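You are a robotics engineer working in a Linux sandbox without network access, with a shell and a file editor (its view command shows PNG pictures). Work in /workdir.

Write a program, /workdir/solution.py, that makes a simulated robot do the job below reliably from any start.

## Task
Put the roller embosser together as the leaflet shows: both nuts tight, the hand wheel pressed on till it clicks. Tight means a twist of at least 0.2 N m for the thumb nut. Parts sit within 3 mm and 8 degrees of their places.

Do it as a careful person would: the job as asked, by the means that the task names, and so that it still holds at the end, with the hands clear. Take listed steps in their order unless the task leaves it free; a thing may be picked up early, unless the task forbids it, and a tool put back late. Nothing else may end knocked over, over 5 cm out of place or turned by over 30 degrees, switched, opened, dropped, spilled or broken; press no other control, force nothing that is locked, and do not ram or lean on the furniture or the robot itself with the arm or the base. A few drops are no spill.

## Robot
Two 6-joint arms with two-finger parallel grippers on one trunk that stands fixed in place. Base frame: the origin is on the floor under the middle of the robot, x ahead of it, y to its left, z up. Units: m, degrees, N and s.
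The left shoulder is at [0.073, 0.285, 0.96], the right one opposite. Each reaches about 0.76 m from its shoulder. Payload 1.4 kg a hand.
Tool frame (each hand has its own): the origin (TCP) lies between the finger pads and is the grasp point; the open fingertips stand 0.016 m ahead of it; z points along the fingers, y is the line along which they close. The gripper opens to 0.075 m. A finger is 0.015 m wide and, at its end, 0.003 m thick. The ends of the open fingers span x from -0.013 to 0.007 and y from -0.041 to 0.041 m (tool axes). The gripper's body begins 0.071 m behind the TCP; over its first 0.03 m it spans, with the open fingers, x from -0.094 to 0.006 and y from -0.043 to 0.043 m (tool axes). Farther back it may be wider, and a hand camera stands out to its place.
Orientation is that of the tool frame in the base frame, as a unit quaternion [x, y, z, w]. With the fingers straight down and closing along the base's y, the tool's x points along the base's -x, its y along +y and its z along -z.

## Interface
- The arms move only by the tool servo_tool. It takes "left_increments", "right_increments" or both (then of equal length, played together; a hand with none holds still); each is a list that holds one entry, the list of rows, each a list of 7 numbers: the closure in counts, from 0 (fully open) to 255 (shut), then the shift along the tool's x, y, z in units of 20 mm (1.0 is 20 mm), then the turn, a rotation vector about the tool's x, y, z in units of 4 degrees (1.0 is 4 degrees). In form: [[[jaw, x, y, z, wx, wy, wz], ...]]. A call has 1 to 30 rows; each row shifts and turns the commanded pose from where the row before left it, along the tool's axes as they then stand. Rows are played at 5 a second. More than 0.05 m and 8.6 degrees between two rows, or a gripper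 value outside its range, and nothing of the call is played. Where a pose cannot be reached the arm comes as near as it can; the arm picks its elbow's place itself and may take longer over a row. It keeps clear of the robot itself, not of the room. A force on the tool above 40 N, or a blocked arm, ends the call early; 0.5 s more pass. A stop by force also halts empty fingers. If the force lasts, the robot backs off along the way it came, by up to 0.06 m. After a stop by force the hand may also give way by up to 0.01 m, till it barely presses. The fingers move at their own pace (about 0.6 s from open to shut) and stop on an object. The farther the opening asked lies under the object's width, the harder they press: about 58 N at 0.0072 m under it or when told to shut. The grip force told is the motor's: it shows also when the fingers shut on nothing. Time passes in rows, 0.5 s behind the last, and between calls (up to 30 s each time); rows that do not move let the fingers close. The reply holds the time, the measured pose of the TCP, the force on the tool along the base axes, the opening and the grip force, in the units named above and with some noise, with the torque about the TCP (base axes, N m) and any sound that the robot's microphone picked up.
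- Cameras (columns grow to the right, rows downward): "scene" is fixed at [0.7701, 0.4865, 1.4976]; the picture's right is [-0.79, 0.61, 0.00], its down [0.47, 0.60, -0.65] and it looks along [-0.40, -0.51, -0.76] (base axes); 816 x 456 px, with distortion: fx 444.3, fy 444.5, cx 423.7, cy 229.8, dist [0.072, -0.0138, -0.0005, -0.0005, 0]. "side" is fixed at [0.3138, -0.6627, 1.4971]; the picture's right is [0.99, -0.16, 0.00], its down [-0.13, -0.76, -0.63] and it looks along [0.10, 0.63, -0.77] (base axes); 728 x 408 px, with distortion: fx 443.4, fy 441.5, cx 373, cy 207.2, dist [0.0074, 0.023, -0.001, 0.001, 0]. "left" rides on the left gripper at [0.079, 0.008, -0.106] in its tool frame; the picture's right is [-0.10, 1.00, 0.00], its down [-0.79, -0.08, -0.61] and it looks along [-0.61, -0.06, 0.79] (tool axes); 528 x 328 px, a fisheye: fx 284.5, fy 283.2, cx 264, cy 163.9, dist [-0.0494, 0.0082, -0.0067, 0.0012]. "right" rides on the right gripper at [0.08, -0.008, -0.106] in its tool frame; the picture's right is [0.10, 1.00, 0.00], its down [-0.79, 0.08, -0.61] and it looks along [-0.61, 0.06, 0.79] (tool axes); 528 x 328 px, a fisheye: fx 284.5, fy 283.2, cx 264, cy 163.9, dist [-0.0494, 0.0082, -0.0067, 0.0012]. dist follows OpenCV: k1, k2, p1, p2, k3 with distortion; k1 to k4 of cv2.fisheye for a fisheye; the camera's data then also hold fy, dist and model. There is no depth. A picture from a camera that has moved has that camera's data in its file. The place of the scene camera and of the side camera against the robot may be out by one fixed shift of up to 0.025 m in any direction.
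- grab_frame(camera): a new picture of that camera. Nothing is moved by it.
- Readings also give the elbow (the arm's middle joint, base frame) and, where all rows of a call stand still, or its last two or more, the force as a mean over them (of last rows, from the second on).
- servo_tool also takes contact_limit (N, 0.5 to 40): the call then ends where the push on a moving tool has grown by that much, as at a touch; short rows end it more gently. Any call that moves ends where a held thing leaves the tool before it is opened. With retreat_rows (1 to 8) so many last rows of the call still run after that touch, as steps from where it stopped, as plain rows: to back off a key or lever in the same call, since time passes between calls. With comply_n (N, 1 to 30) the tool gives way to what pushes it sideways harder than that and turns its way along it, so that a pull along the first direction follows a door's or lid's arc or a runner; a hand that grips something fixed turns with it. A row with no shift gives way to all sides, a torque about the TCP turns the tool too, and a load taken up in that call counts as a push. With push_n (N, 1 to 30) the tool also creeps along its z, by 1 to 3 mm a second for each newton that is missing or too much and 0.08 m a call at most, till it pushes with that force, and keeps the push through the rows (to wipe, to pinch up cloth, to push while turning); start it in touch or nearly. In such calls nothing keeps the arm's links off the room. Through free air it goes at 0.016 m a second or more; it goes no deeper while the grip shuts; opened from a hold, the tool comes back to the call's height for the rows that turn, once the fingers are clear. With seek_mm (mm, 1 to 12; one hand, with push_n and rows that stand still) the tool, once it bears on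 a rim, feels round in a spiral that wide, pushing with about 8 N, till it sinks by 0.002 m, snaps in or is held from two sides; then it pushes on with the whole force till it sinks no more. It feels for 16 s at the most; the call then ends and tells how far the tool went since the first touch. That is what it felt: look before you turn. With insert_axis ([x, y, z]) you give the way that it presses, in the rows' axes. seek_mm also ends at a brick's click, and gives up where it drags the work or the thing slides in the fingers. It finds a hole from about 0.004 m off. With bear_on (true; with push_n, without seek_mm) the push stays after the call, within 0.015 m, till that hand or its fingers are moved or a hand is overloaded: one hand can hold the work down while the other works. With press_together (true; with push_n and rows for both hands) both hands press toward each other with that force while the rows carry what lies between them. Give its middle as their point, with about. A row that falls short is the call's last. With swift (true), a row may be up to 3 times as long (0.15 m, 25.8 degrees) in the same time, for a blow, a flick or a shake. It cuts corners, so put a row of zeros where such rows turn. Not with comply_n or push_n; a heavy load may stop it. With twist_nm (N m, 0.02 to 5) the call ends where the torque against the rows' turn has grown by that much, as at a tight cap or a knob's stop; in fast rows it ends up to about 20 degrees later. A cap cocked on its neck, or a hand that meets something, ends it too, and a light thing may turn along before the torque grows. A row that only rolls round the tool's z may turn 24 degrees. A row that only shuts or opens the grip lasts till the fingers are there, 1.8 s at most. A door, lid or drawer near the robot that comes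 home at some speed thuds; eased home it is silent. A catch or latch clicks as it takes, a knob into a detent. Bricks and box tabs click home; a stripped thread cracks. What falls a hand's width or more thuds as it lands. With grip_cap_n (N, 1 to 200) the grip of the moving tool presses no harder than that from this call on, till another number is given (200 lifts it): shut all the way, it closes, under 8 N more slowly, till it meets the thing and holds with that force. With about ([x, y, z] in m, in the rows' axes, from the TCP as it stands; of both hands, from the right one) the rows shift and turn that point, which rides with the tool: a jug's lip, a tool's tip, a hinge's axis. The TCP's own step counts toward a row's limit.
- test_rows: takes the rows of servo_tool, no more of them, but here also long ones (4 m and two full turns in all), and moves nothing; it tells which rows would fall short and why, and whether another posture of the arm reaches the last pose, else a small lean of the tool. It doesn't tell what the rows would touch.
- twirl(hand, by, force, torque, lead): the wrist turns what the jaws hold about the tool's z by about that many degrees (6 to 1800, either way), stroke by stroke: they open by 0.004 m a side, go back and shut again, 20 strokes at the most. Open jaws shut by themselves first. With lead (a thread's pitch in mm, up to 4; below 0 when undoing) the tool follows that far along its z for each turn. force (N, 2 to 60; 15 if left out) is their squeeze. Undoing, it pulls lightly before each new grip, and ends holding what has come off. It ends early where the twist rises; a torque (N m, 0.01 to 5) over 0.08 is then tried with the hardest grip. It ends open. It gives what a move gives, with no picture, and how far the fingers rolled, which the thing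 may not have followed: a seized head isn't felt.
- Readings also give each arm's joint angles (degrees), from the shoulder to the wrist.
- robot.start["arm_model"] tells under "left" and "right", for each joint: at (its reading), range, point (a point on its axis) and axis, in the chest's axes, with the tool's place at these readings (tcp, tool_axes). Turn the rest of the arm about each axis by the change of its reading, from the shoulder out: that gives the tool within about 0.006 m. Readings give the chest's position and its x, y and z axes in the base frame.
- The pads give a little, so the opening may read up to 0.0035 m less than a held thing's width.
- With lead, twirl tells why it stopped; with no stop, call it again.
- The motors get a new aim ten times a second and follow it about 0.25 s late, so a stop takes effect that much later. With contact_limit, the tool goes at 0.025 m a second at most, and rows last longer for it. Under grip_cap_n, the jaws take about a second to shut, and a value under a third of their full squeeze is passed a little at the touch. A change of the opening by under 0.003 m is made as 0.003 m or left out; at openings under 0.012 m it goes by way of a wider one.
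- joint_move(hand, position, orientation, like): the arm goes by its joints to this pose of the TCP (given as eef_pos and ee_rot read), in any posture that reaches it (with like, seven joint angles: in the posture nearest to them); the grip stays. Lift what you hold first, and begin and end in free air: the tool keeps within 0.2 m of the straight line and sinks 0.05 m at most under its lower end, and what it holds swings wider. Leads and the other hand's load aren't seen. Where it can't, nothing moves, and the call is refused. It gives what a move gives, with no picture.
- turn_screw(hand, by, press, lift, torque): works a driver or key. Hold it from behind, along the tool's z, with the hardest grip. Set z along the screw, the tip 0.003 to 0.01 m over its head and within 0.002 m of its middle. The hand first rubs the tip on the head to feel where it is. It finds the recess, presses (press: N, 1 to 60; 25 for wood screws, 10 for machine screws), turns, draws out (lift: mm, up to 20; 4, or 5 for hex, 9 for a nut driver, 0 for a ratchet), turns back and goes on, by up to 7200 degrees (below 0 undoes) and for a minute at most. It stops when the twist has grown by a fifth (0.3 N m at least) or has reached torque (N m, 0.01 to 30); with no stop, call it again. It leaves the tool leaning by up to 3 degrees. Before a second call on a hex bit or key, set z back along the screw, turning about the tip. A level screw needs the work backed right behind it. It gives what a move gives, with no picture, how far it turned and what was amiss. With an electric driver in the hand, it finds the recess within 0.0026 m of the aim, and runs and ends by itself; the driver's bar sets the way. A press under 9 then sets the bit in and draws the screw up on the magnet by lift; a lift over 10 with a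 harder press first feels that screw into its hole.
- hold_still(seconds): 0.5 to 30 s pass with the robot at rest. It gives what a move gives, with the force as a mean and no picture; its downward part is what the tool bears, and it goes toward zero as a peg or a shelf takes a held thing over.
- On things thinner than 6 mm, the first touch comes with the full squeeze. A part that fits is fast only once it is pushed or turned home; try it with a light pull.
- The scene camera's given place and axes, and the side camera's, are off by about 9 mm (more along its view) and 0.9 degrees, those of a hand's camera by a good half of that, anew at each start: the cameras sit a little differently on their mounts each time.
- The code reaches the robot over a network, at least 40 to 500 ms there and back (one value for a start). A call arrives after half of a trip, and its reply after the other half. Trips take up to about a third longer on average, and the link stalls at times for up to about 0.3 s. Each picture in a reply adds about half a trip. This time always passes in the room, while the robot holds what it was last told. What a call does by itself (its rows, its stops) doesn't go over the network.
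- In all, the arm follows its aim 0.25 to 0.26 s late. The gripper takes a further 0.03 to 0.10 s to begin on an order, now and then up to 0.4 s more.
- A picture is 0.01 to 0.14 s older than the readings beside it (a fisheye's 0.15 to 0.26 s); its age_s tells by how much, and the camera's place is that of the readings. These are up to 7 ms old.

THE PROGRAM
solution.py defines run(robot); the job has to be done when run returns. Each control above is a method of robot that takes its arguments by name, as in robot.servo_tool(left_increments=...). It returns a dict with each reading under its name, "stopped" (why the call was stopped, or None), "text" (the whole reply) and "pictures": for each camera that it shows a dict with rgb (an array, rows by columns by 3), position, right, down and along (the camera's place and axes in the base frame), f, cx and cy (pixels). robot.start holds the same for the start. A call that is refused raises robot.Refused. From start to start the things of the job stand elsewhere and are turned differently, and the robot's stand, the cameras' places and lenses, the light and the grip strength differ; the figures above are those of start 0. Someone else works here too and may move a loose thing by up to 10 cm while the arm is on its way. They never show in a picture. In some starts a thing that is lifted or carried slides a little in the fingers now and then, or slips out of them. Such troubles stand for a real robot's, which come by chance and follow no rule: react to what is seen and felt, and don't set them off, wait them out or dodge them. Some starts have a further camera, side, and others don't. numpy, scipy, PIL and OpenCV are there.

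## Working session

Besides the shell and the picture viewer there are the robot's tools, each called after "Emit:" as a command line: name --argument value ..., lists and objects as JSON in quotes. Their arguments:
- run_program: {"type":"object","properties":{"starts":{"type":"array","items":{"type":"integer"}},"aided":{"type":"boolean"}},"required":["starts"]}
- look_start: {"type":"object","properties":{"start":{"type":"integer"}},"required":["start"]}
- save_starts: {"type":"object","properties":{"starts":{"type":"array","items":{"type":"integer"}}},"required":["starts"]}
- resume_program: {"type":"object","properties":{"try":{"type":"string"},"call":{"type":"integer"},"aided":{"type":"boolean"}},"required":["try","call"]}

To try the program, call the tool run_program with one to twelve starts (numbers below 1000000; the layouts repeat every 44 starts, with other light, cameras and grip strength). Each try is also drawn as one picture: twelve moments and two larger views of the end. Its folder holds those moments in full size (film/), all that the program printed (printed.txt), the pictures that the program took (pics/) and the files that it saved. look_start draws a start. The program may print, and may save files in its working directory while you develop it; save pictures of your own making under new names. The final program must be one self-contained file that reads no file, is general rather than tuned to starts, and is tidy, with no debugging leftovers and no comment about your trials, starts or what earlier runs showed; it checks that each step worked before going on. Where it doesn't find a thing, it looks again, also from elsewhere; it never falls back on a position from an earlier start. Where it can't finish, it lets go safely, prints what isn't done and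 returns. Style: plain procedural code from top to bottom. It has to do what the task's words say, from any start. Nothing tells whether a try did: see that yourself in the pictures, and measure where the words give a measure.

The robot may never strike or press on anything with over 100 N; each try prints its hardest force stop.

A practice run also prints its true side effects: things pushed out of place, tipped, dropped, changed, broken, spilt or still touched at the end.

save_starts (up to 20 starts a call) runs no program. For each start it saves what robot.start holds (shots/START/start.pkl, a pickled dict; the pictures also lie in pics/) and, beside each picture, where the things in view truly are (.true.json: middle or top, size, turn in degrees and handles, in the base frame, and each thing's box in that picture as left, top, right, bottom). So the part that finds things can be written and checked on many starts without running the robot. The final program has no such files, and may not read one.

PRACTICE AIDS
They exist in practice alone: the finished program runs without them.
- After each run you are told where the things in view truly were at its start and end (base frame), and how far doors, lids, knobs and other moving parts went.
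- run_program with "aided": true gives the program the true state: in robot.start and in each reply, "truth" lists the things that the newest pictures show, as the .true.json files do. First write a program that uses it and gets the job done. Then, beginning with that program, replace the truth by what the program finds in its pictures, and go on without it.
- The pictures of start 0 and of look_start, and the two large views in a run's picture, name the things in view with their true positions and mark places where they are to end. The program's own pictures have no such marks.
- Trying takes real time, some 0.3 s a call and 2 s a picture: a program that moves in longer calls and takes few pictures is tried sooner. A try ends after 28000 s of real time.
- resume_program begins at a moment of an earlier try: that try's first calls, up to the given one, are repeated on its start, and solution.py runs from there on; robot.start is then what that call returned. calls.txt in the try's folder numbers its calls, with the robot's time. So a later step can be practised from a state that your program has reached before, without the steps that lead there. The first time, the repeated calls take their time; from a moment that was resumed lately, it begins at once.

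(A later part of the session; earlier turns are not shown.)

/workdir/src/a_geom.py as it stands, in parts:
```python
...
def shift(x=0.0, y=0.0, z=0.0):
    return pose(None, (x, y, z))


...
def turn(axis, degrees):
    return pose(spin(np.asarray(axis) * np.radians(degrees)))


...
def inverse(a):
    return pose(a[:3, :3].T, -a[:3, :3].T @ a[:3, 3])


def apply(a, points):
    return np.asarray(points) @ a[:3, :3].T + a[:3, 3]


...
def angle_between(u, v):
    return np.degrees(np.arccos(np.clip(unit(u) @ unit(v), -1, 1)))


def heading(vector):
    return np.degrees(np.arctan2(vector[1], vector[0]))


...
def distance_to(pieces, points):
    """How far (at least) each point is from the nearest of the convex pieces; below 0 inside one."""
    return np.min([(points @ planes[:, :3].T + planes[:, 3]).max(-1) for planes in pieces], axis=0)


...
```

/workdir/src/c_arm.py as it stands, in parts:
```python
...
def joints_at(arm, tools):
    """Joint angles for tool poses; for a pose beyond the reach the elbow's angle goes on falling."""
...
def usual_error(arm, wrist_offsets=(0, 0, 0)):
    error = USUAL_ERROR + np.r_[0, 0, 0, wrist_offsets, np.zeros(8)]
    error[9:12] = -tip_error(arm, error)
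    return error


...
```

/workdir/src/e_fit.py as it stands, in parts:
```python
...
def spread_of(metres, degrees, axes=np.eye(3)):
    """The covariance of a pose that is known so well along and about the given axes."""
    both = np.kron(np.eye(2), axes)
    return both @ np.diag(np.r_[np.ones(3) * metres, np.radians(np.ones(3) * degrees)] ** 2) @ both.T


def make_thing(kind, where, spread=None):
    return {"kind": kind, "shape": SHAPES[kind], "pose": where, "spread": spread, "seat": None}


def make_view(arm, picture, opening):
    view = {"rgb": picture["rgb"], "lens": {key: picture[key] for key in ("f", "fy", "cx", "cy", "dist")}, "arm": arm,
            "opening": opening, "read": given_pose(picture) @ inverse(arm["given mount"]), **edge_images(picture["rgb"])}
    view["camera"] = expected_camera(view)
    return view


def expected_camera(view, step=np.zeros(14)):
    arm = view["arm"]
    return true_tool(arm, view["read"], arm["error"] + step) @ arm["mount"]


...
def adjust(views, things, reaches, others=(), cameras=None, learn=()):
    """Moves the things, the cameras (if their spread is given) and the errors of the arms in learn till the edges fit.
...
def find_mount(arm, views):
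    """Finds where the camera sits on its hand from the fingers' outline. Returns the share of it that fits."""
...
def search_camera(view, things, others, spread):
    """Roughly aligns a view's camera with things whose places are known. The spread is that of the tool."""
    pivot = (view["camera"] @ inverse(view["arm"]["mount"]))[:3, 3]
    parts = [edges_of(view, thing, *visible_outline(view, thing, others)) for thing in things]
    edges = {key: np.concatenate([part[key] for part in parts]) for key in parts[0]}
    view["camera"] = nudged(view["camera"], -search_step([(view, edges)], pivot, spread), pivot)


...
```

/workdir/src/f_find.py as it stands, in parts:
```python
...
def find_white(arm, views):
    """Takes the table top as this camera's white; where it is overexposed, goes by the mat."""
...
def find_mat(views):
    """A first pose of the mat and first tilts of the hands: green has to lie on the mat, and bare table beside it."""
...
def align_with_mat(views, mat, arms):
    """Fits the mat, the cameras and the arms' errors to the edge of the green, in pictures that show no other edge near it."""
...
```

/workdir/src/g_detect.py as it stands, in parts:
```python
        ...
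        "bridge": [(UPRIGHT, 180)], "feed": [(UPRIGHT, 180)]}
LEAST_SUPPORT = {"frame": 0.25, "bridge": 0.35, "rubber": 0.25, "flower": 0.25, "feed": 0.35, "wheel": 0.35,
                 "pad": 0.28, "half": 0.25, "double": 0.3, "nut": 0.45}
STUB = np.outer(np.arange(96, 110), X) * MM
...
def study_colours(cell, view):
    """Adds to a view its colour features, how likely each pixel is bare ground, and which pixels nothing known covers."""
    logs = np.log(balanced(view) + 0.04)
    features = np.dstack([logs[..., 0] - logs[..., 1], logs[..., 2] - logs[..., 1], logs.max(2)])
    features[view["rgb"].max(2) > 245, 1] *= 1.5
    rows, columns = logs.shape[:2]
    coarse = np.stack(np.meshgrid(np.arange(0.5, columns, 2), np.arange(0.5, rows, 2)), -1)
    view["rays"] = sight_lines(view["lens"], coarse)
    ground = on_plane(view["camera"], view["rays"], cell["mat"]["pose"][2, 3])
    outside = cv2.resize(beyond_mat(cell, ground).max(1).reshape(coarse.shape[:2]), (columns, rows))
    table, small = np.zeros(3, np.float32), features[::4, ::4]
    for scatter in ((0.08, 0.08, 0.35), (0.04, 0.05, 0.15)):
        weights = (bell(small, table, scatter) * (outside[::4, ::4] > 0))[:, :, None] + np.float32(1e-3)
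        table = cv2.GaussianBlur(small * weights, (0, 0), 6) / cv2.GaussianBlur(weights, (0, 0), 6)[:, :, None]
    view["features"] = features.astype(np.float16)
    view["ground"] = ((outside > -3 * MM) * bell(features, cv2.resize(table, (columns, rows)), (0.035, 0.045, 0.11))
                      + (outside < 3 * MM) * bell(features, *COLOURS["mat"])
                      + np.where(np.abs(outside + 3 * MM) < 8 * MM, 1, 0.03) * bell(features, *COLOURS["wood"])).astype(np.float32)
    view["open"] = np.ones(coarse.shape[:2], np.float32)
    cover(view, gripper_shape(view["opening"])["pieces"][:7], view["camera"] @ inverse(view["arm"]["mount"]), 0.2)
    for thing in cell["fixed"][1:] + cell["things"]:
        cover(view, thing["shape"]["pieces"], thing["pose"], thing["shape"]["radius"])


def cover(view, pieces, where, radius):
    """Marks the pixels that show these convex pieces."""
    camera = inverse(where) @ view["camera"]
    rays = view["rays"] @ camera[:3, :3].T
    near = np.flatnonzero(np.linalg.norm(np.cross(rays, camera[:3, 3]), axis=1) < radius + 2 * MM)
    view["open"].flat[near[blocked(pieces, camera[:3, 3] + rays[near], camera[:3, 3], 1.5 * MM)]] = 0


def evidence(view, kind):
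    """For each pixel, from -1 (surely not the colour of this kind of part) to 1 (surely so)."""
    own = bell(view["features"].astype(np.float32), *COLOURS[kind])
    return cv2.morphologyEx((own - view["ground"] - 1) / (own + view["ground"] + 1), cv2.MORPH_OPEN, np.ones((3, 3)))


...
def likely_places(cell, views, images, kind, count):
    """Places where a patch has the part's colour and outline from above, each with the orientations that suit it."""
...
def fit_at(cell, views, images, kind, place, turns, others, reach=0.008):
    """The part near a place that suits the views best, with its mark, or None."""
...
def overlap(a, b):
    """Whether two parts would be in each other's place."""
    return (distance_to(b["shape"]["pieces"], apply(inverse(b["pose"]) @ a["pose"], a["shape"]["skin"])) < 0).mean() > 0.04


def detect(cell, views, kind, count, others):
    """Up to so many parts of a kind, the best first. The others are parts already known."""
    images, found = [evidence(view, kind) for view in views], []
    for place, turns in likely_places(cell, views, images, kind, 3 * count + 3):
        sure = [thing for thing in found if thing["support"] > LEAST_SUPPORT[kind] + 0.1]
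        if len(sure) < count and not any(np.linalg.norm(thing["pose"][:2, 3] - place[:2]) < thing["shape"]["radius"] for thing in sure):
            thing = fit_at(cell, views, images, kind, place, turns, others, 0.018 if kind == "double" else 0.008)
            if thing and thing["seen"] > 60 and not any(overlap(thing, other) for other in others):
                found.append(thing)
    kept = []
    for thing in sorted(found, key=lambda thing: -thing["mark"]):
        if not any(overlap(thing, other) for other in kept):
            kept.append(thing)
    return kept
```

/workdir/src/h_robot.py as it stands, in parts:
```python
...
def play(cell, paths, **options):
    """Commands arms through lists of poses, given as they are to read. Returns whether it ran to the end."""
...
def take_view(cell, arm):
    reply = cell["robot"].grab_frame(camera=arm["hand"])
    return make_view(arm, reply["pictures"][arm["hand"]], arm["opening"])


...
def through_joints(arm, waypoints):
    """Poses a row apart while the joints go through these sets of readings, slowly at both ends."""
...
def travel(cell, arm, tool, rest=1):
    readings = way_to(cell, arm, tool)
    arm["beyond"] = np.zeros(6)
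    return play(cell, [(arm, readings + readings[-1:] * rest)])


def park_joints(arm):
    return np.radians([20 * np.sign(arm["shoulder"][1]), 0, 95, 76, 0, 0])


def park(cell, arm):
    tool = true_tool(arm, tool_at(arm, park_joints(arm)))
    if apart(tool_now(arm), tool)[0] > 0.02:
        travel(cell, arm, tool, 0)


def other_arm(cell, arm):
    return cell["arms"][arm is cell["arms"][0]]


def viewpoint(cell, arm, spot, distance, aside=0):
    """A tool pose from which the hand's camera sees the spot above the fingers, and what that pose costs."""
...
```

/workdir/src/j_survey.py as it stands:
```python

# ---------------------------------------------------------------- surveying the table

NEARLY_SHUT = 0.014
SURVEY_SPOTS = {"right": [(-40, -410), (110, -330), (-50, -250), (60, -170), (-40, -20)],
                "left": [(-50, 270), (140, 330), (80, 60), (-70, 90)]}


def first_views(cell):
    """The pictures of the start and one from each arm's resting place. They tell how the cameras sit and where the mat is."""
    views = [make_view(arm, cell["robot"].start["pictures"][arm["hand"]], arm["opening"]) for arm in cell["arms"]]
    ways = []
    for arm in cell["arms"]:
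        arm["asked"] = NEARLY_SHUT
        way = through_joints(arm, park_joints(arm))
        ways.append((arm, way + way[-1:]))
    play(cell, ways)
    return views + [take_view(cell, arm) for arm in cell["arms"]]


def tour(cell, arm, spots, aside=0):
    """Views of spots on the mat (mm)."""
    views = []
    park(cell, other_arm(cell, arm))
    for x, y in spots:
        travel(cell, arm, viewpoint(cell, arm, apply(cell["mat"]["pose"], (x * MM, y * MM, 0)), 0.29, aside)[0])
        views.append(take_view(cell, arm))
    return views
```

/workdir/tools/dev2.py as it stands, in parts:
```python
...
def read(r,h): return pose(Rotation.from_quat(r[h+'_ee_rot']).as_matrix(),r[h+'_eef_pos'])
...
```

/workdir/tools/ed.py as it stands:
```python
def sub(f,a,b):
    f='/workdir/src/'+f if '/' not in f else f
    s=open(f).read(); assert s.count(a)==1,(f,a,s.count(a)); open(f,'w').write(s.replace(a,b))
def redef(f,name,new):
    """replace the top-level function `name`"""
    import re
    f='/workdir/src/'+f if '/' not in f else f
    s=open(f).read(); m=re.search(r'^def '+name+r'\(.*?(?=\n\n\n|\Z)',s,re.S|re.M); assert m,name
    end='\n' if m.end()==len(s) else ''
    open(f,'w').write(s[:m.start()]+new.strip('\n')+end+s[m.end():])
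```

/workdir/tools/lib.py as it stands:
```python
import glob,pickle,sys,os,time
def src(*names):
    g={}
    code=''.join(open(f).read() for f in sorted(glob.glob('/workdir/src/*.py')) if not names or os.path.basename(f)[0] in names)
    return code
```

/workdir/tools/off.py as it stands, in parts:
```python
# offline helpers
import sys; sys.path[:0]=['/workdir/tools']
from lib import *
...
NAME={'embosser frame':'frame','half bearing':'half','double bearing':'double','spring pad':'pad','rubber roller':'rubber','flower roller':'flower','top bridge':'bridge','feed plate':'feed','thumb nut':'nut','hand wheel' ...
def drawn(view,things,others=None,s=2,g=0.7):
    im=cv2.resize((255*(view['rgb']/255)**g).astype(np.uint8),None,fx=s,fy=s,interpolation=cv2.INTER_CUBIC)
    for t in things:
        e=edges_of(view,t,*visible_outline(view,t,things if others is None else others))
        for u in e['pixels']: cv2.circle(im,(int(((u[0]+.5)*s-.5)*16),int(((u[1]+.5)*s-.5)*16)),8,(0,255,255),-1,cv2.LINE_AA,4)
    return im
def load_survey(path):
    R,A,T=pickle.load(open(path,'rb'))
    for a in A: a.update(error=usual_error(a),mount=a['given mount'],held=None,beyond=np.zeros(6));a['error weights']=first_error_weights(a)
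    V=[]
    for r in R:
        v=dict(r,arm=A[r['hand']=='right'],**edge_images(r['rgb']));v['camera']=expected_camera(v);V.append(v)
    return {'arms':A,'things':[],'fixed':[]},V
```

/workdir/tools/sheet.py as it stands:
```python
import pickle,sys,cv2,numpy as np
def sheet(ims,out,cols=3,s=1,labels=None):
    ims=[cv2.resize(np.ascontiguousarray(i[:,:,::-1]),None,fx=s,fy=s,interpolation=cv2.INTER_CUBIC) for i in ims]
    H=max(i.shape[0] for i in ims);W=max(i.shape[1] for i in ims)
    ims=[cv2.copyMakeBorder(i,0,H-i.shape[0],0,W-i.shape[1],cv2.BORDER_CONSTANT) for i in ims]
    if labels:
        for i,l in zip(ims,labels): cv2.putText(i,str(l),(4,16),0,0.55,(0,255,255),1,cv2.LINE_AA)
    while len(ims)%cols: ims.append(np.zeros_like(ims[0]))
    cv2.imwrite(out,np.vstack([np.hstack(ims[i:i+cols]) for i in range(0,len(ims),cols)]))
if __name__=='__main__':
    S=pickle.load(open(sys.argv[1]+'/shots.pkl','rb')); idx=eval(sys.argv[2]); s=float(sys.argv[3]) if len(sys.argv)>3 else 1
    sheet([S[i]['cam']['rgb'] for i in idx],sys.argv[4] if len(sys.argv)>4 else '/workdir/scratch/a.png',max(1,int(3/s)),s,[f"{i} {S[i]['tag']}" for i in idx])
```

View /workdir/scratch/d12.png

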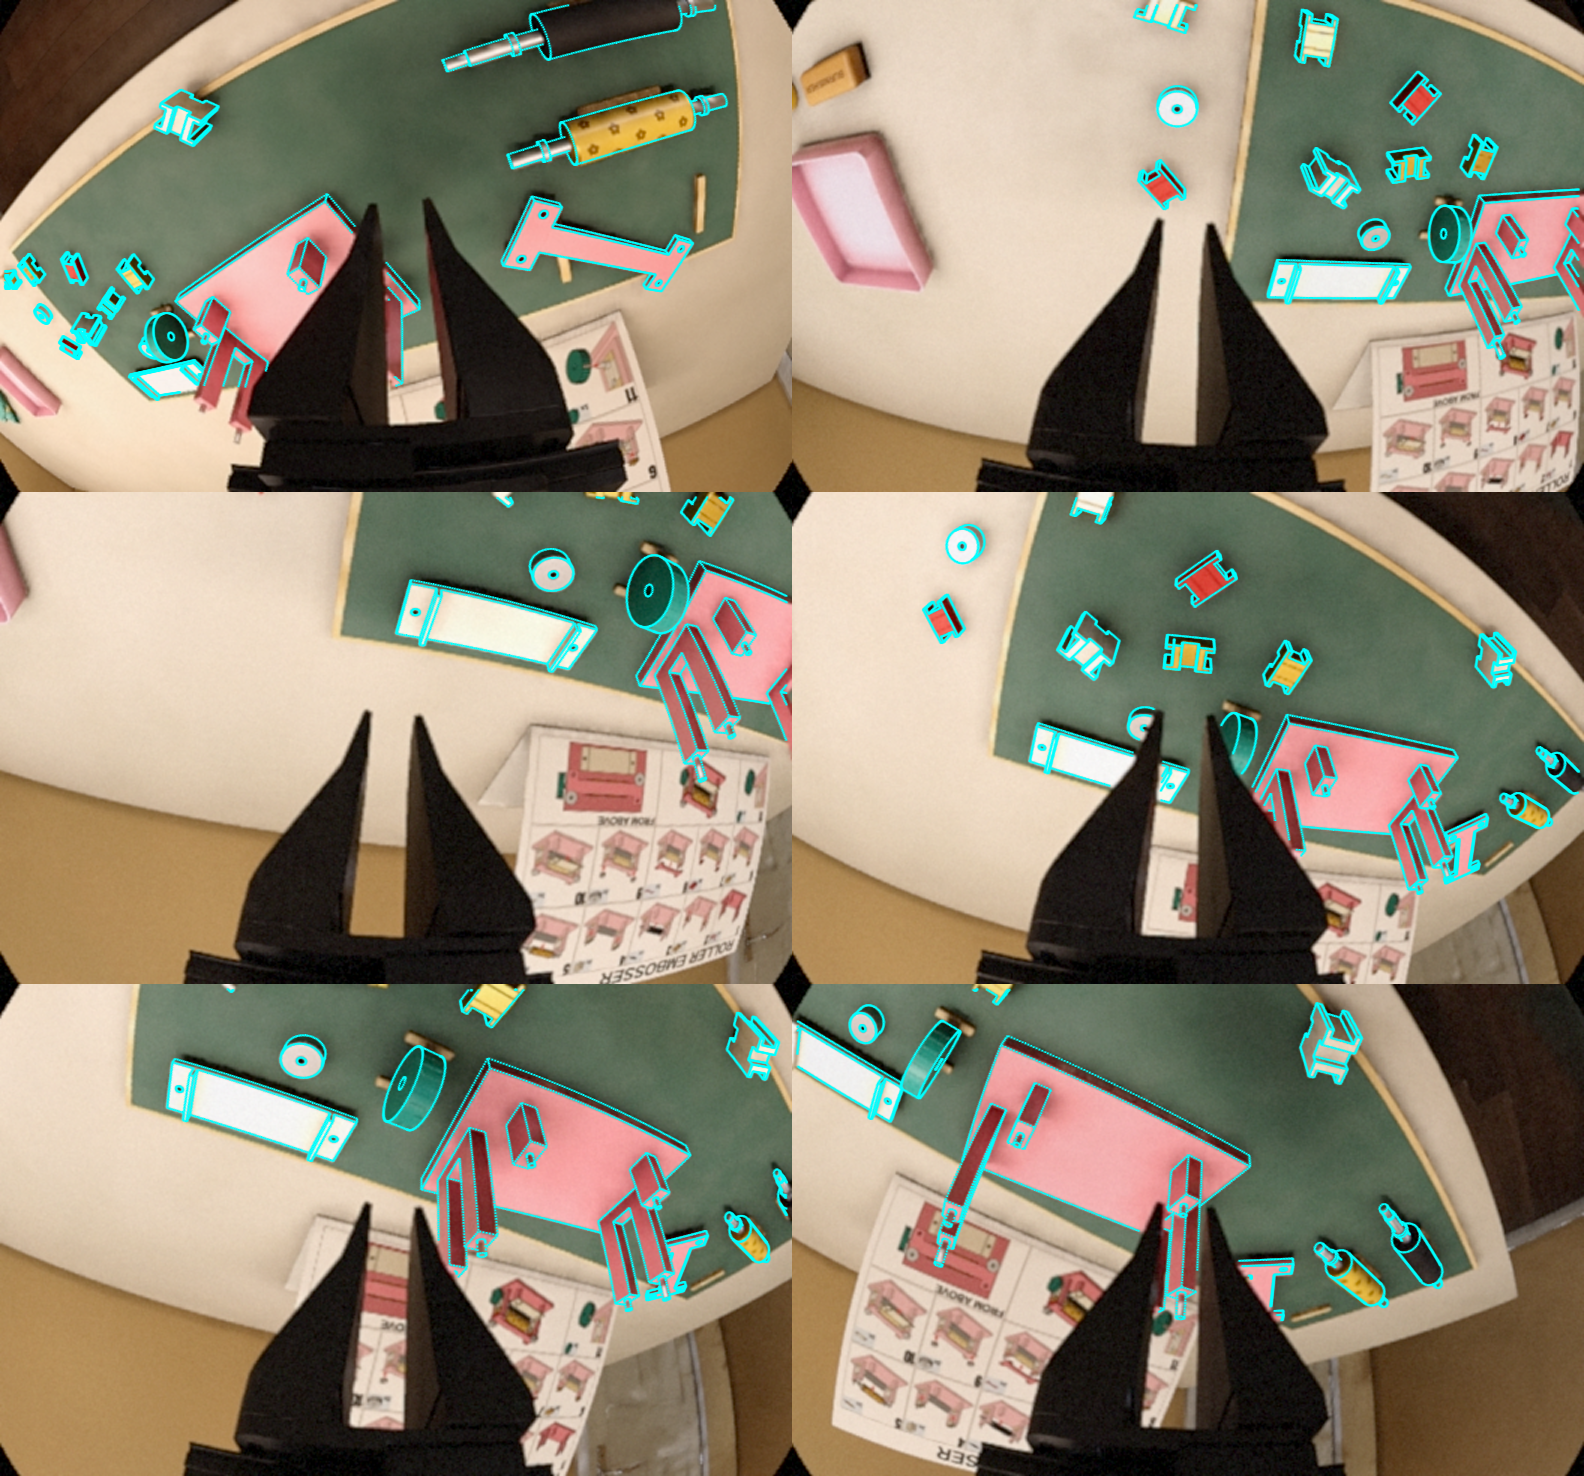

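```bash
cd /workdir && export OMP_NUM_THREADS=1 OPENBLAS_NUM_THREADS=1 && python3 - <<'E'
import sys; sys.path.insert(0,'/workdir/tools')
from ed import *
s=open('/workdir/src/g_detect.py').read()
open('/workdir/src/g_detect.py','w').write(s[:s.index('\n\n\ndef detect(')]+'\n')
sub('g_detect.py','''LEAST_SUPPORT = {"frame": 0.25, "bridge": 0.35, "rubber": 0.25, "flower": 0.25, "feed": 0.35, "wheel": 0.35,
                 "pad": 0.28, "half": 0.25, "double": 0.3, "nut": 0.45}''','''# The share of its edges that the pictures have to bear out for a part to count as found.
LEAST_SUPPORT = {"frame": 0.27, "bridge": 0.36, "rubber": 0.2, "flower": 0.22, "feed": 0.36, "wheel": 0.33,
                 "pad": 0.33, "half": 0.33, "double": 0.38, "nut": 0.52}''')
open('/workdir/src/j_survey.py','w').write('''

# ---------------------------------------------------------------- surveying the table

NEARLY_SHUT = 0.014
SURVEY_SPOTS = {"left": [(-50, 270), (140, 330), (80, 60), (-110, 60)],
                "right": [(-110, -80), (60, -170), (-70, -270), (150, -400), (20, -440), (-120, -430)]}


class Trouble(Exception):
    """A step did not work; the message says which."""


def first_views(cell):
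    """The pictures of the start and one from each arm's resting place. They tell how the cameras sit and where the mat is."""
    views = [make_view(arm, cell["robot"].start["pictures"][arm["hand"]], arm["opening"]) for arm in cell["arms"]]
    ways = []
    for arm in cell["arms"]:
        arm["asked"] = NEARLY_SHUT
        way = through_joints(arm, park_joints(arm))
        ways.append((arm, way + way[-1:]))
    play(cell, ways)
    return views + [take_view(cell, arm) for arm in cell["arms"]]


def view_of(cell, arm, spot, distance, aside=0):
    park(cell, other_arm(cell, arm))
    if not arm["held"]:
        arm["asked"] = NEARLY_SHUT
    travel(cell, arm, viewpoint(cell, arm, spot, distance, aside)[0])
    return take_view(cell, arm)


def tour(cell, arm, aside=0):
    return [view_of(cell, arm, apply(cell["mat"]["pose"], (x * MM, y * MM, 0)), 0.29, aside) for x, y in SURVEY_SPOTS[arm["hand"]]]


def best_viewer(cell, spot):
    return min((arm for arm in cell["arms"] if not arm["held"]), key=lambda arm: np.linalg.norm(spot - arm["shoulder"]))


def prepare(cell, view):
    """Aligns a new view with the mat and the known parts, and studies its colours."""
    search_camera(view, [cell["mat"]] + cell["things"], cell["things"], spread_of(2 * MM, 0.5))
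    known = [dict(thing, spread=spread_of(0.5 * MM, 0.5)) for thing in [cell["mat"]] + cell["things"]]
    adjust([view], known, (3, 2, 2), known, CAMERA_SPREAD)
    study_colours(cell, view)
    return view


def missing(cell, kind):
    return COUNTS[kind] - sum(thing["kind"] == kind for thing in cell["things"])


def accept(cell, views, thing):
    """Adds a part to those known, if it is borne out and in no other's place."""
    if not thing or thing["seen"] < 60 or thing["support"] < LEAST_SUPPORT[thing["kind"]] or thing["colour"] < -0.55:
        return False
    if any(overlap(thing, other) for other in cell["things"]):
        return False
    cell["things"].append(thing)
    for view in views:
        cover(view, thing["shape"]["pieces"], thing["pose"], thing["shape"]["radius"])
    return True


def find_parts(cell, views, kind, closer_looks=0):
    """Finds the missing parts of a kind in the views, taking so many closer views of places that are in doubt."""
    images = [evidence(view, kind) for view in views]
    for place, turns in likely_places(cell, views, images, kind, 2 * missing(cell, kind) + 3):
        taken = any(distance_to(thing["shape"]["pieces"], apply(inverse(thing["pose"]), place + 0.01 * Z)[None])[0] < 0.006 for thing in cell["things"])
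        if missing(cell, kind) and not taken:
            if closer_looks:
                distance = 0.19 if SHAPES[kind]["radius"] < 0.04 else 0.25
                views.append(prepare(cell, view_of(cell, best_viewer(cell, place), place, distance, 30)))
                images.append(evidence(views[-1], kind))
                closer_looks -= 1
            accept(cell, views, fit_at(cell, views, images, kind, place, turns, cell["things"], 0.02 if kind == "double" else 0.008))


def fit_together(cell, views):
    """Fits the mat, the parts, the cameras and the arms' errors to each other."""
    mat, things = cell["mat"], cell["things"]
    mat["spread"] = spread_of(4 * MM, (0.001, 0.001, 2))
    for thing in things:
        level = np.abs(thing["pose"][2, :3]).max() > np.cos(np.radians(0.5)) and thing["kind"] != "bridge"
        thing["spread"] = spread_of(4 * MM, (0.1, 0.1, 4) if level else 4)
    for arm in cell["arms"]:
        arm["error"] = usual_error(arm)
    adjust(views, [mat] + things, (4, 4, 3, 2, 2, 2), things, CAMERA_SPREAD, cell["arms"])
    cell["fixed"] = [make_thing("ground", mat["pose"]), make_thing("rests", mat["pose"]), make_thing("leaflet", mat["pose"] @ LEAFLET_ON_MAT)]


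def study_views(cell, views):
    for arm in cell["arms"]:
        find_white(arm, [view for view in views if view["arm"] is arm])
    cell["mat"] = find_mat(views)
    align_with_mat(views, cell["mat"], cell["arms"])
    fit_together(cell, views)
    for view in views:
        study_colours(cell, view)
    for kind in COUNTS:
        find_parts(cell, views, kind)
        if kind in ("bridge", "nut"):
            fit_together(cell, views)
    for arm in cell["arms"]:
        arm["error weights"] = 0.5 * (arm["fit weights"] + arm["error weights"])


def survey(cell):
    """Finds the mat and the parts, and learns by how much each arm's readings are out."""
    views = first_views(cell)
    for arm in cell["arms"]:
        own = [view for view in views if view["arm"] is arm]
        find_mount(arm, own)
        find_white(arm, own)
    cell["mat"] = find_mat(views)
    if not cell["mat"]:
        raise Trouble("the mat with the kit was not found")
    for arm in cell["arms"]:
        views += tour(cell, arm)
    study_views(cell, views)
    for kind in COUNTS:
        if missing(cell, kind):
            find_parts(cell, views, kind, 3)
    return views


def search(cell, kind, near=None):
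    """Looks for a missing part: round the place where it was, then over the whole table, each time from other sides."""
    for aside in (0, 40, -40):
        views = []
        if near is not None:
            views += [prepare(cell, view_of(cell, best_viewer(cell, near), near + offset * Y, 0.3, aside)) for offset in (0.04, -0.04)]
            find_parts(cell, views, kind, 0)
        if missing(cell, kind):
            views += [prepare(cell, view) for arm in cell["arms"] if not arm["held"] for view in tour(cell, arm, aside)]
            find_parts(cell, views, kind, 0)
        if missing(cell, kind):
            find_parts(cell, views, kind, 4)
        if not missing(cell, kind):
            return
''')
sub('g_detect.py','cell["fixed"][1:] + cell["things"]','cell["fixed"][1:2] + cell["things"]')
E
cat >> tools/off.py <<'E'
def report(cell,s,T=None):
    T=T or truth_of(s);mat=cell['mat'];T0=truth_of(s%44)
    w=[t for t in T0 if t['name']=='hand wheel'][0];M=shift(*w['centre'])@turn(Z,w['yaw']+180)@shift(-.026,.19,-.024);C=M@inverse(mat['pose']);out=[]
    for kind,n in COUNTS.items():
        F=[f for f in cell['things'] if f['kind']==kind];o=kind[:3]
        for f in F:
            c=apply(C@f['pose'],{'frame':(0,0,.056),'rubber':(.0095,0,0)}.get(kind,(0,0,0)))
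            t=min((t for t in T if NAME.get(t['name'])==kind),key=lambda t:np.linalg.norm(c-t['centre']));d=np.linalg.norm(c-t['centre'])*1000
            tilt=angle_between(f['pose'][:3,2],Z);dt=abs(tilt-t['tilt'])
            if kind in('rubber','flower','wheel'): dt=0
            if kind=='frame': dt=abs((heading(f['pose'][:3,0])-t['yaw']+180)%360-180)
            if kind in('double','pad','nut'): dt=min(dt,abs(180-tilt-t['tilt']))
            o+=f" {f['support']*100:.0f}"+(f"!!({d:.0f},{tilt:.0f}|{t['tilt']})" if d>4 or dt>8 else '')
        if len(F)<n: o+=' !!MISSING'
        out.append(o)
    return f"mat {mat['support']:.2f} {gap(M,mat['pose'])[:3]*1000} "+' '.join(out)
E
cat > scratch/t7.py <<'E'
import sys; sys.path[:0]=['/workdir/tools']
from off import *
for s in map(int,sys.argv[1:]):
    cell,V=load_survey(glob.glob(f'/workdir/runs/012_start{s}/views.pkl')[0]);t0=time.time()
    for a in cell['arms']: find_mount(a,[v for v in V[:4] if v['arm'] is a])
    study_views(cell,V)
    print(s,f"{time.time()-t0:.0f}s",report(cell,s),flush=True)
    sheet([drawn(v,cell['things']+[cell['mat']],s=1) for v in V[1:]],f'/workdir/scratch/d{s}.png',3)
E
(python3 scratch/t7.py 32 37 39 3 12 28 > scratch/o1.txt &  python3 scratch/t7.py 1 6 9 16 19 26 > scratch/o2.txt; wait); cat scratch/o1.txt scratch/o2.txt
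```

```text
32 11s mat 0.95 [ 0.06  1.01 -2.69] fra 59 bri 67 rub 42 flo 50 fee 68 whe 64 pad 55 54 hal 51 56 48 50 dou 50 !!MISSING nut 83 73
37 10s mat 0.96 [ 0.41  0.88 -2.08] fra 61 bri 61 rub 27 flo 44 fee 63 whe 63 pad 57 60 hal 56 52 48 53 dou 54 52 nut 85 74
39 12s mat 0.93 [ 1.16  1.51 -2.2 ] fra 59 bri 63 rub 41 flo 43 fee 59 whe 55 pad 50 49 hal 49 46 41 45 dou 43 50 nut 72 68
3 14s mat 0.90 [-1.24  1.49 -0.21] fra 47 bri 58 rub 28 flo 41 fee 54 whe 42 pad 42 !!MISSING hal 42 39 !!MISSING dou 47 !!MISSING nut 50!!(5,0|0) 49
12 11s mat 0.93 [ 1.79 -2.92 -1.11] fra 61 bri 62 rub 41 flo 40 fee 58 whe 61 pad 50 59 hal 54 51 44 51 dou 45 51 nut 84 72
28 12s mat 0.85 [-2.96 -1.96 -2.14] fra 39 bri 54 rub 23 flo 26 fee 48 whe 34 pad 40 33!!(8,0|0) hal 31!!(7,0|0) 35!!(7,0|0) 43!!(7,180|180) !!MISSING dou 40 !!MISSING nut 56 !!MISSING
1 10s mat 0.94 [ 2.45 -1.21 -0.21] fra 56 bri 63 rub 34 flo 48 fee 60 whe 62 pad 49 58 hal 54 52 48 51 dou 51 49 nut 81 61
6 11s mat 0.96 [ 0.36  1.42 -1.91] fra 55 bri 61 rub 45 flo 51 fee 61 whe 69 pad 59 50 hal 44 51 54 46!!(2,180|0) dou 43 !!MISSING nut 81 !!MISSING
9 12s mat 0.94 [ 1.86  1.17 -2.49] fra 56 bri 53 rub 39 flo 48 fee 58 whe 62 pad 60 46 hal 49 49!!(1,180|0) 49 42 dou 41 45 nut 84 63
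16 12s mat 0.94 [ 0.05 -0.73 -3.43] fra 58 bri 64 rub 39 flo 42 fee 65 whe 59 pad 51 58 hal 48 53 47 43!!(1,180|0) dou 52 !!MISSING nut 83 77
19 11s mat 0.93 [ 0.34  0.82 -3.6 ] fra 56 bri 60 rub 35 flo 46 fee 65 whe 54 pad 50 47 hal 51 46 43!!(0,180|0) 41 dou 47 43!!(17,87|0) nut 79 73
26 11s mat 0.94 [ 0.69 -2.73 -2.51] fra 57 bri 47 rub 39 flo 49 fee 63 whe 66 pad 50 54 hal 46 49 51 !!MISSING dou 49 49 nut 62 56
```

View /workdir/scratch/d28.png

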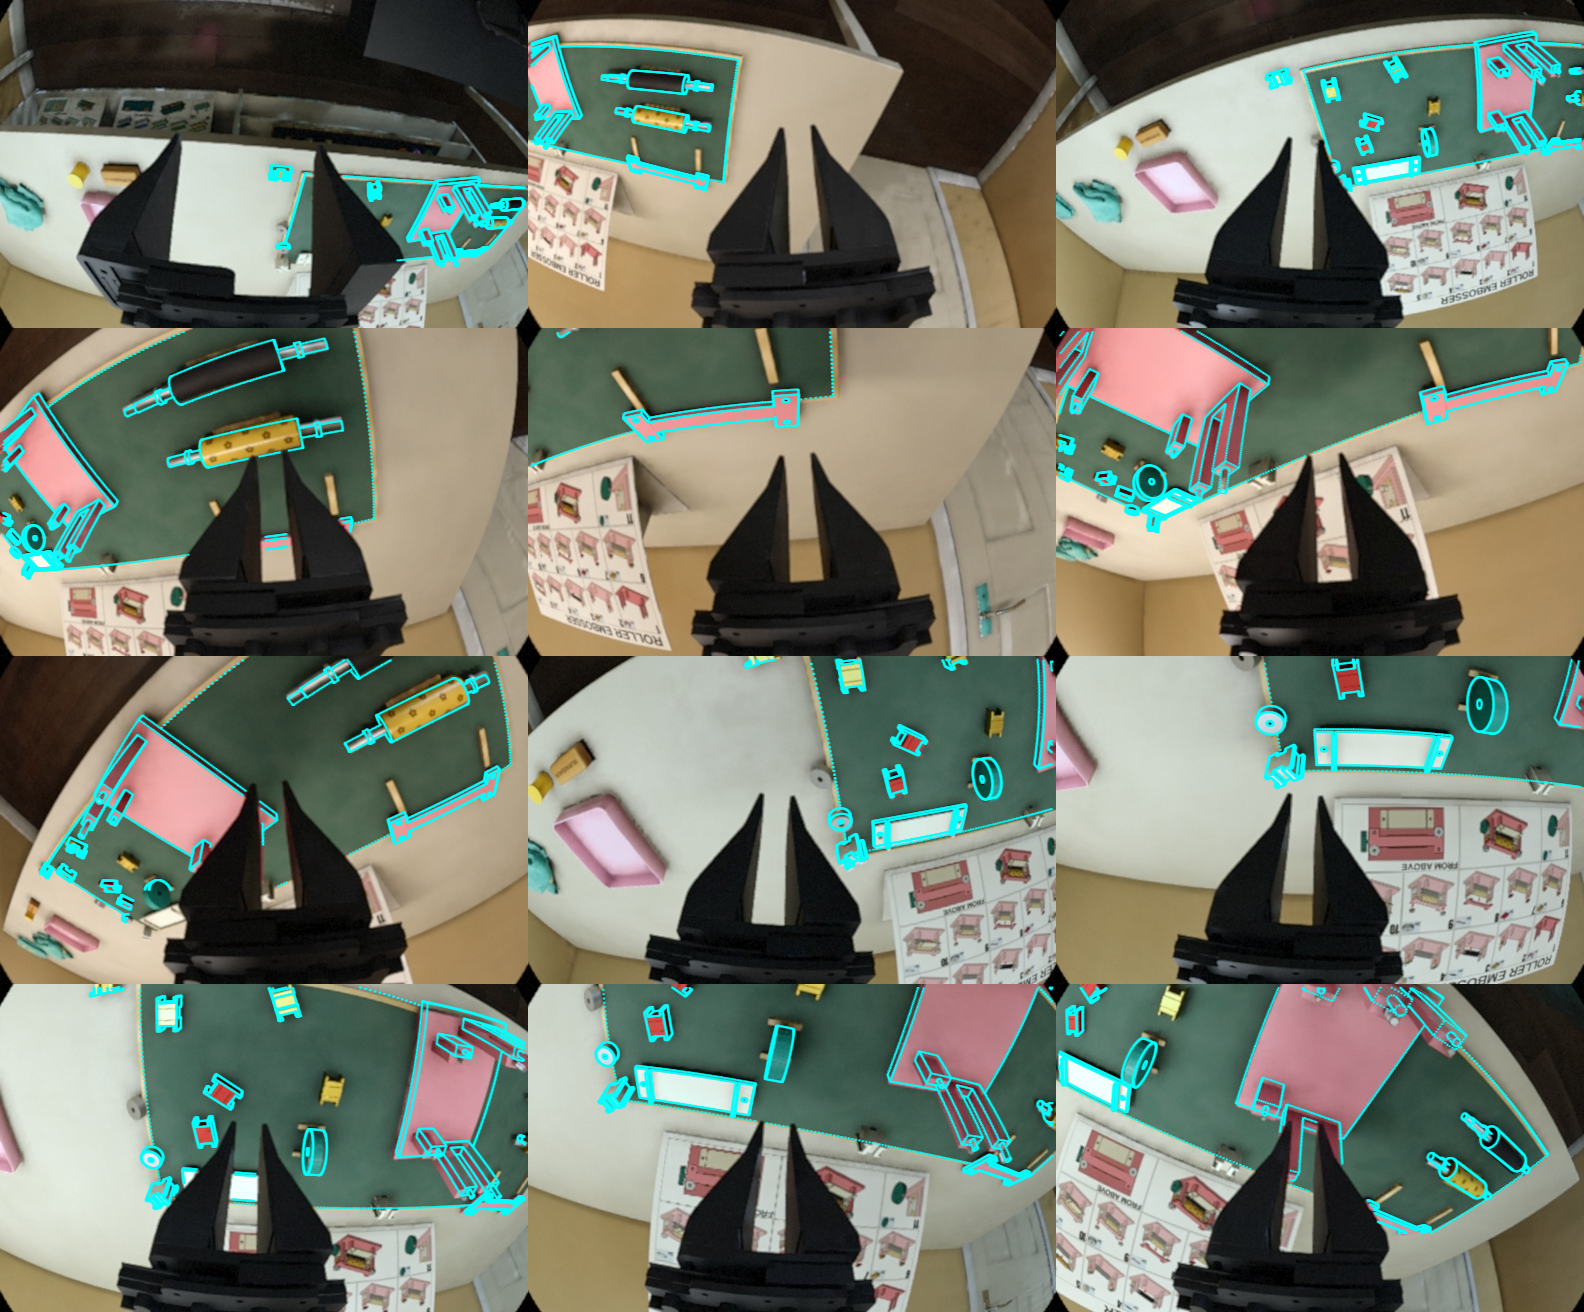

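```bash
cd /workdir && export OMP_NUM_THREADS=1 OPENBLAS_NUM_THREADS=1 && python3 - <<'E'
import sys; sys.path.insert(0,'/workdir/tools')
from ed import *
sub('j_survey.py','''        if kind in ("bridge", "nut"):
            fit_together(cell, views)
''','''        if kind in ("frame", "feed"):
            for view in views:
                search_camera(view, [cell["mat"]] + cell["things"], cell["things"], spread_of(4 * MM, 1.2))
            fit_together(cell, views)
    fit_together(cell, views)
''')
E
cat >> scratch/t7.py <<'E'
    if len(sys.argv)<4:
        for v in V:
            th=[dict(t,spread=spread_of(1e-5,.01)) for t in [cell['mat']]+cell['things']];adjust([v],th,(2,),th)
            print(v['arm']['hand'],np.degrees(joints_at(v['arm'],v['read'])).round(),gap(expected_camera(v),v['camera'])*U,round(sum(t['support']*t['seen'] for t in th)/sum(t['seen'] for t in th),2),round(th[0]['support'],2))
        for a in cell['arms']: print(np.r_[np.degrees(a['error'][:9]),a['error'][9:12]*1000,np.degrees(a['error'][12:])],gap(a['given mount'],a['mount'])*U)
E
python3 scratch/t7.py 28 3
```

```text
28 11s mat 0.92 [-0.45 -1.16 -1.93] fra 58 bri 58 rub 39 flo 39 fee 60 whe 58 pad 53 51 hal 51 46!!(1,180|0) 45 49 dou 45 41 nut 67 60
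left [-49.  27.  72.  81.   0. -49.] [ 0.47 -0.13 -0.4   0.14  0.02 -0.02] 0.57 0.92
right [-51.   2. 103.  75.  -1. -51.] [-0.36  0.13 -0.16  0.22 -0.17  0.1 ] 0.49 0.88
left [20.  0. 95. 76.  0. -0.] [-0.8   0.25  0.95 -0.01  0.15  0.01] 0.57 0.94
right [-20.   0.  94.  76.   0.  -0.] [ 0.28  0.18  0.02 -0.07 -0.03 -0.05] 0.55 0.87
left [-10.  50.  52.  77.   2.  -1.] [ 0.17 -0.29  0.48 -0.06 -0.02 -0.02] 0.58 0.94
left [-2. 56. 45. 53.  2. -0.] [-0.18 -0.62 -0.1  -0.06 -0.09 -0.03] 0.75 0.95
left [-27.  56.  45.  52.   2.  -1.] [-0.36  0.01 -0.35 -0.13 -0.12 -0.1 ] 0.65 0.92
left [-32.  54.  45.  76.   2.  -1.] [ 0.61  0.83 -0.52 -0.08 -0.03  0.12] 0.58 0.95
right [-20.  47.  57.  72.  -2.  -1.] [ 0.27 -0.61  0.33  0.1   0.15 -0.04] 0.61 0.91
right [-8. 57. 43. 61. -1. -0.] [-0.29 -0.31 -0.04 -0.01 -0.05 -0.04] 0.66 0.92
right [-1. 48. 55. 78. -1. -0.] [ 0.24 -0.28 -0.1  -0.03  0.01 -0.06] 0.6 0.96
right [ 8. 52. 49. 65. -1. -0.] [ 0.02 -0.16 -0.01 -0.05 -0.09 -0.02] 0.62 0.89
right [26. 49. 54. 68. -1. -1.] [-0.31  0.91 -0.04 -0.13 -0.02  0.1 ] 0.59 0.95
[ 0.52  0.42 -0.15  0.96 -2.54  1.27  0.56 -0.31  0.85  1.42  2.6  -2.84  0.09 -0.85] [ 0.85 -3.31 -6.48 -0.12  0.02  0.11]
[-0.58  0.52 -0.04 -0.31  1.65 -0.82  0.52 -0.27  1.01 -4.83 -2.15 -5.06 -0.01 -1.43] [ 8.69  6.31 -5.09 -0.55  0.04 -0.27]
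3 12s mat 0.93 [ 0.39  1.05 -1.24] fra 57 bri 59 rub 35 flo 48 fee 58 whe 57 pad 51 52 hal 48 48 48 48 dou 46 50 nut 80 76
left [-49.  28.  64.  88.   0. -49.] [ 0.12 -0.63 -0.38  0.25 -0.06 -0.02] 0.58 0.93
right [-1. 12. 92. 76.  0. -1.] [ 0.01  0.78  0.16 -0.08  0.02  0.02] 0.57 0.89
left [20.  0. 95. 76.  0.  0.] [-0.4   0.54  0.61 -0.12  0.05  0.02] 0.66 0.95
right [-20.   0.  95.  76.  -0.  -0.] [ 0.26  0.61 -0.45 -0.03 -0.09  0.14] 0.55 0.87
left [-11.  45.  58.  77.   0.   0.] [ 0.26  0.02  0.41 -0.1  -0.03 -0.02] 0.61 0.94
left [-2. 49. 56. 49.  1.  0.] [-0.46 -0.88 -0.18 -0.05 -0.02 -0.08] 0.77 0.94
left [-28.  54.  48.  52.   0.  -0.] [ 0.17  0.53 -0.04 -0.11 -0.15 -0.06] 0.67 0.94
left [-32.  53.  45.  77.   0.   0.] [ 0.16  0.55 -0.31  0.01 -0.02  0.12] 0.62 0.94
right [-20.  45.  57.  74.  -2.  -1.] [ 0.08 -0.76  0.49  0.22  0.1  -0.03] 0.64 0.95
right [-8. 53. 47. 61. -2. -1.] [-0.01 -0.41 -0.06  0.14 -0.11  0.04] 0.68 0.95
right [-1. 45. 58. 79. -2. -1.] [ 0.31 -0.67 -0.31  0.01  0.05 -0.1 ] 0.63 0.97
right [ 8. 47. 55. 64. -2. -1.] [-0.44 -0.27  0.23 -0.05 -0.05 -0.09] 0.6 0.96
right [27. 43. 62. 66. -2. -1.] [-0.24  0.57 -0.07 -0.17 -0.05  0.05] 0.57 0.92
[ 0.44  0.89  0.04  0.14 -0.71 -0.74  0.43 -0.22  0.99 -2.21  0.97 -1.96  0.07 -1.39] [ 1.78  0.08 -2.59 -0.65  0.02  0.19]
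[-0.73  0.1   0.05  0.36  2.85  1.33  0.49 -0.22  1.02  0.65 -5.23 -6.02 -0.11 -1.17] [-3.11  4.22  4.06 -0.12 -0.16 -0.01]
```

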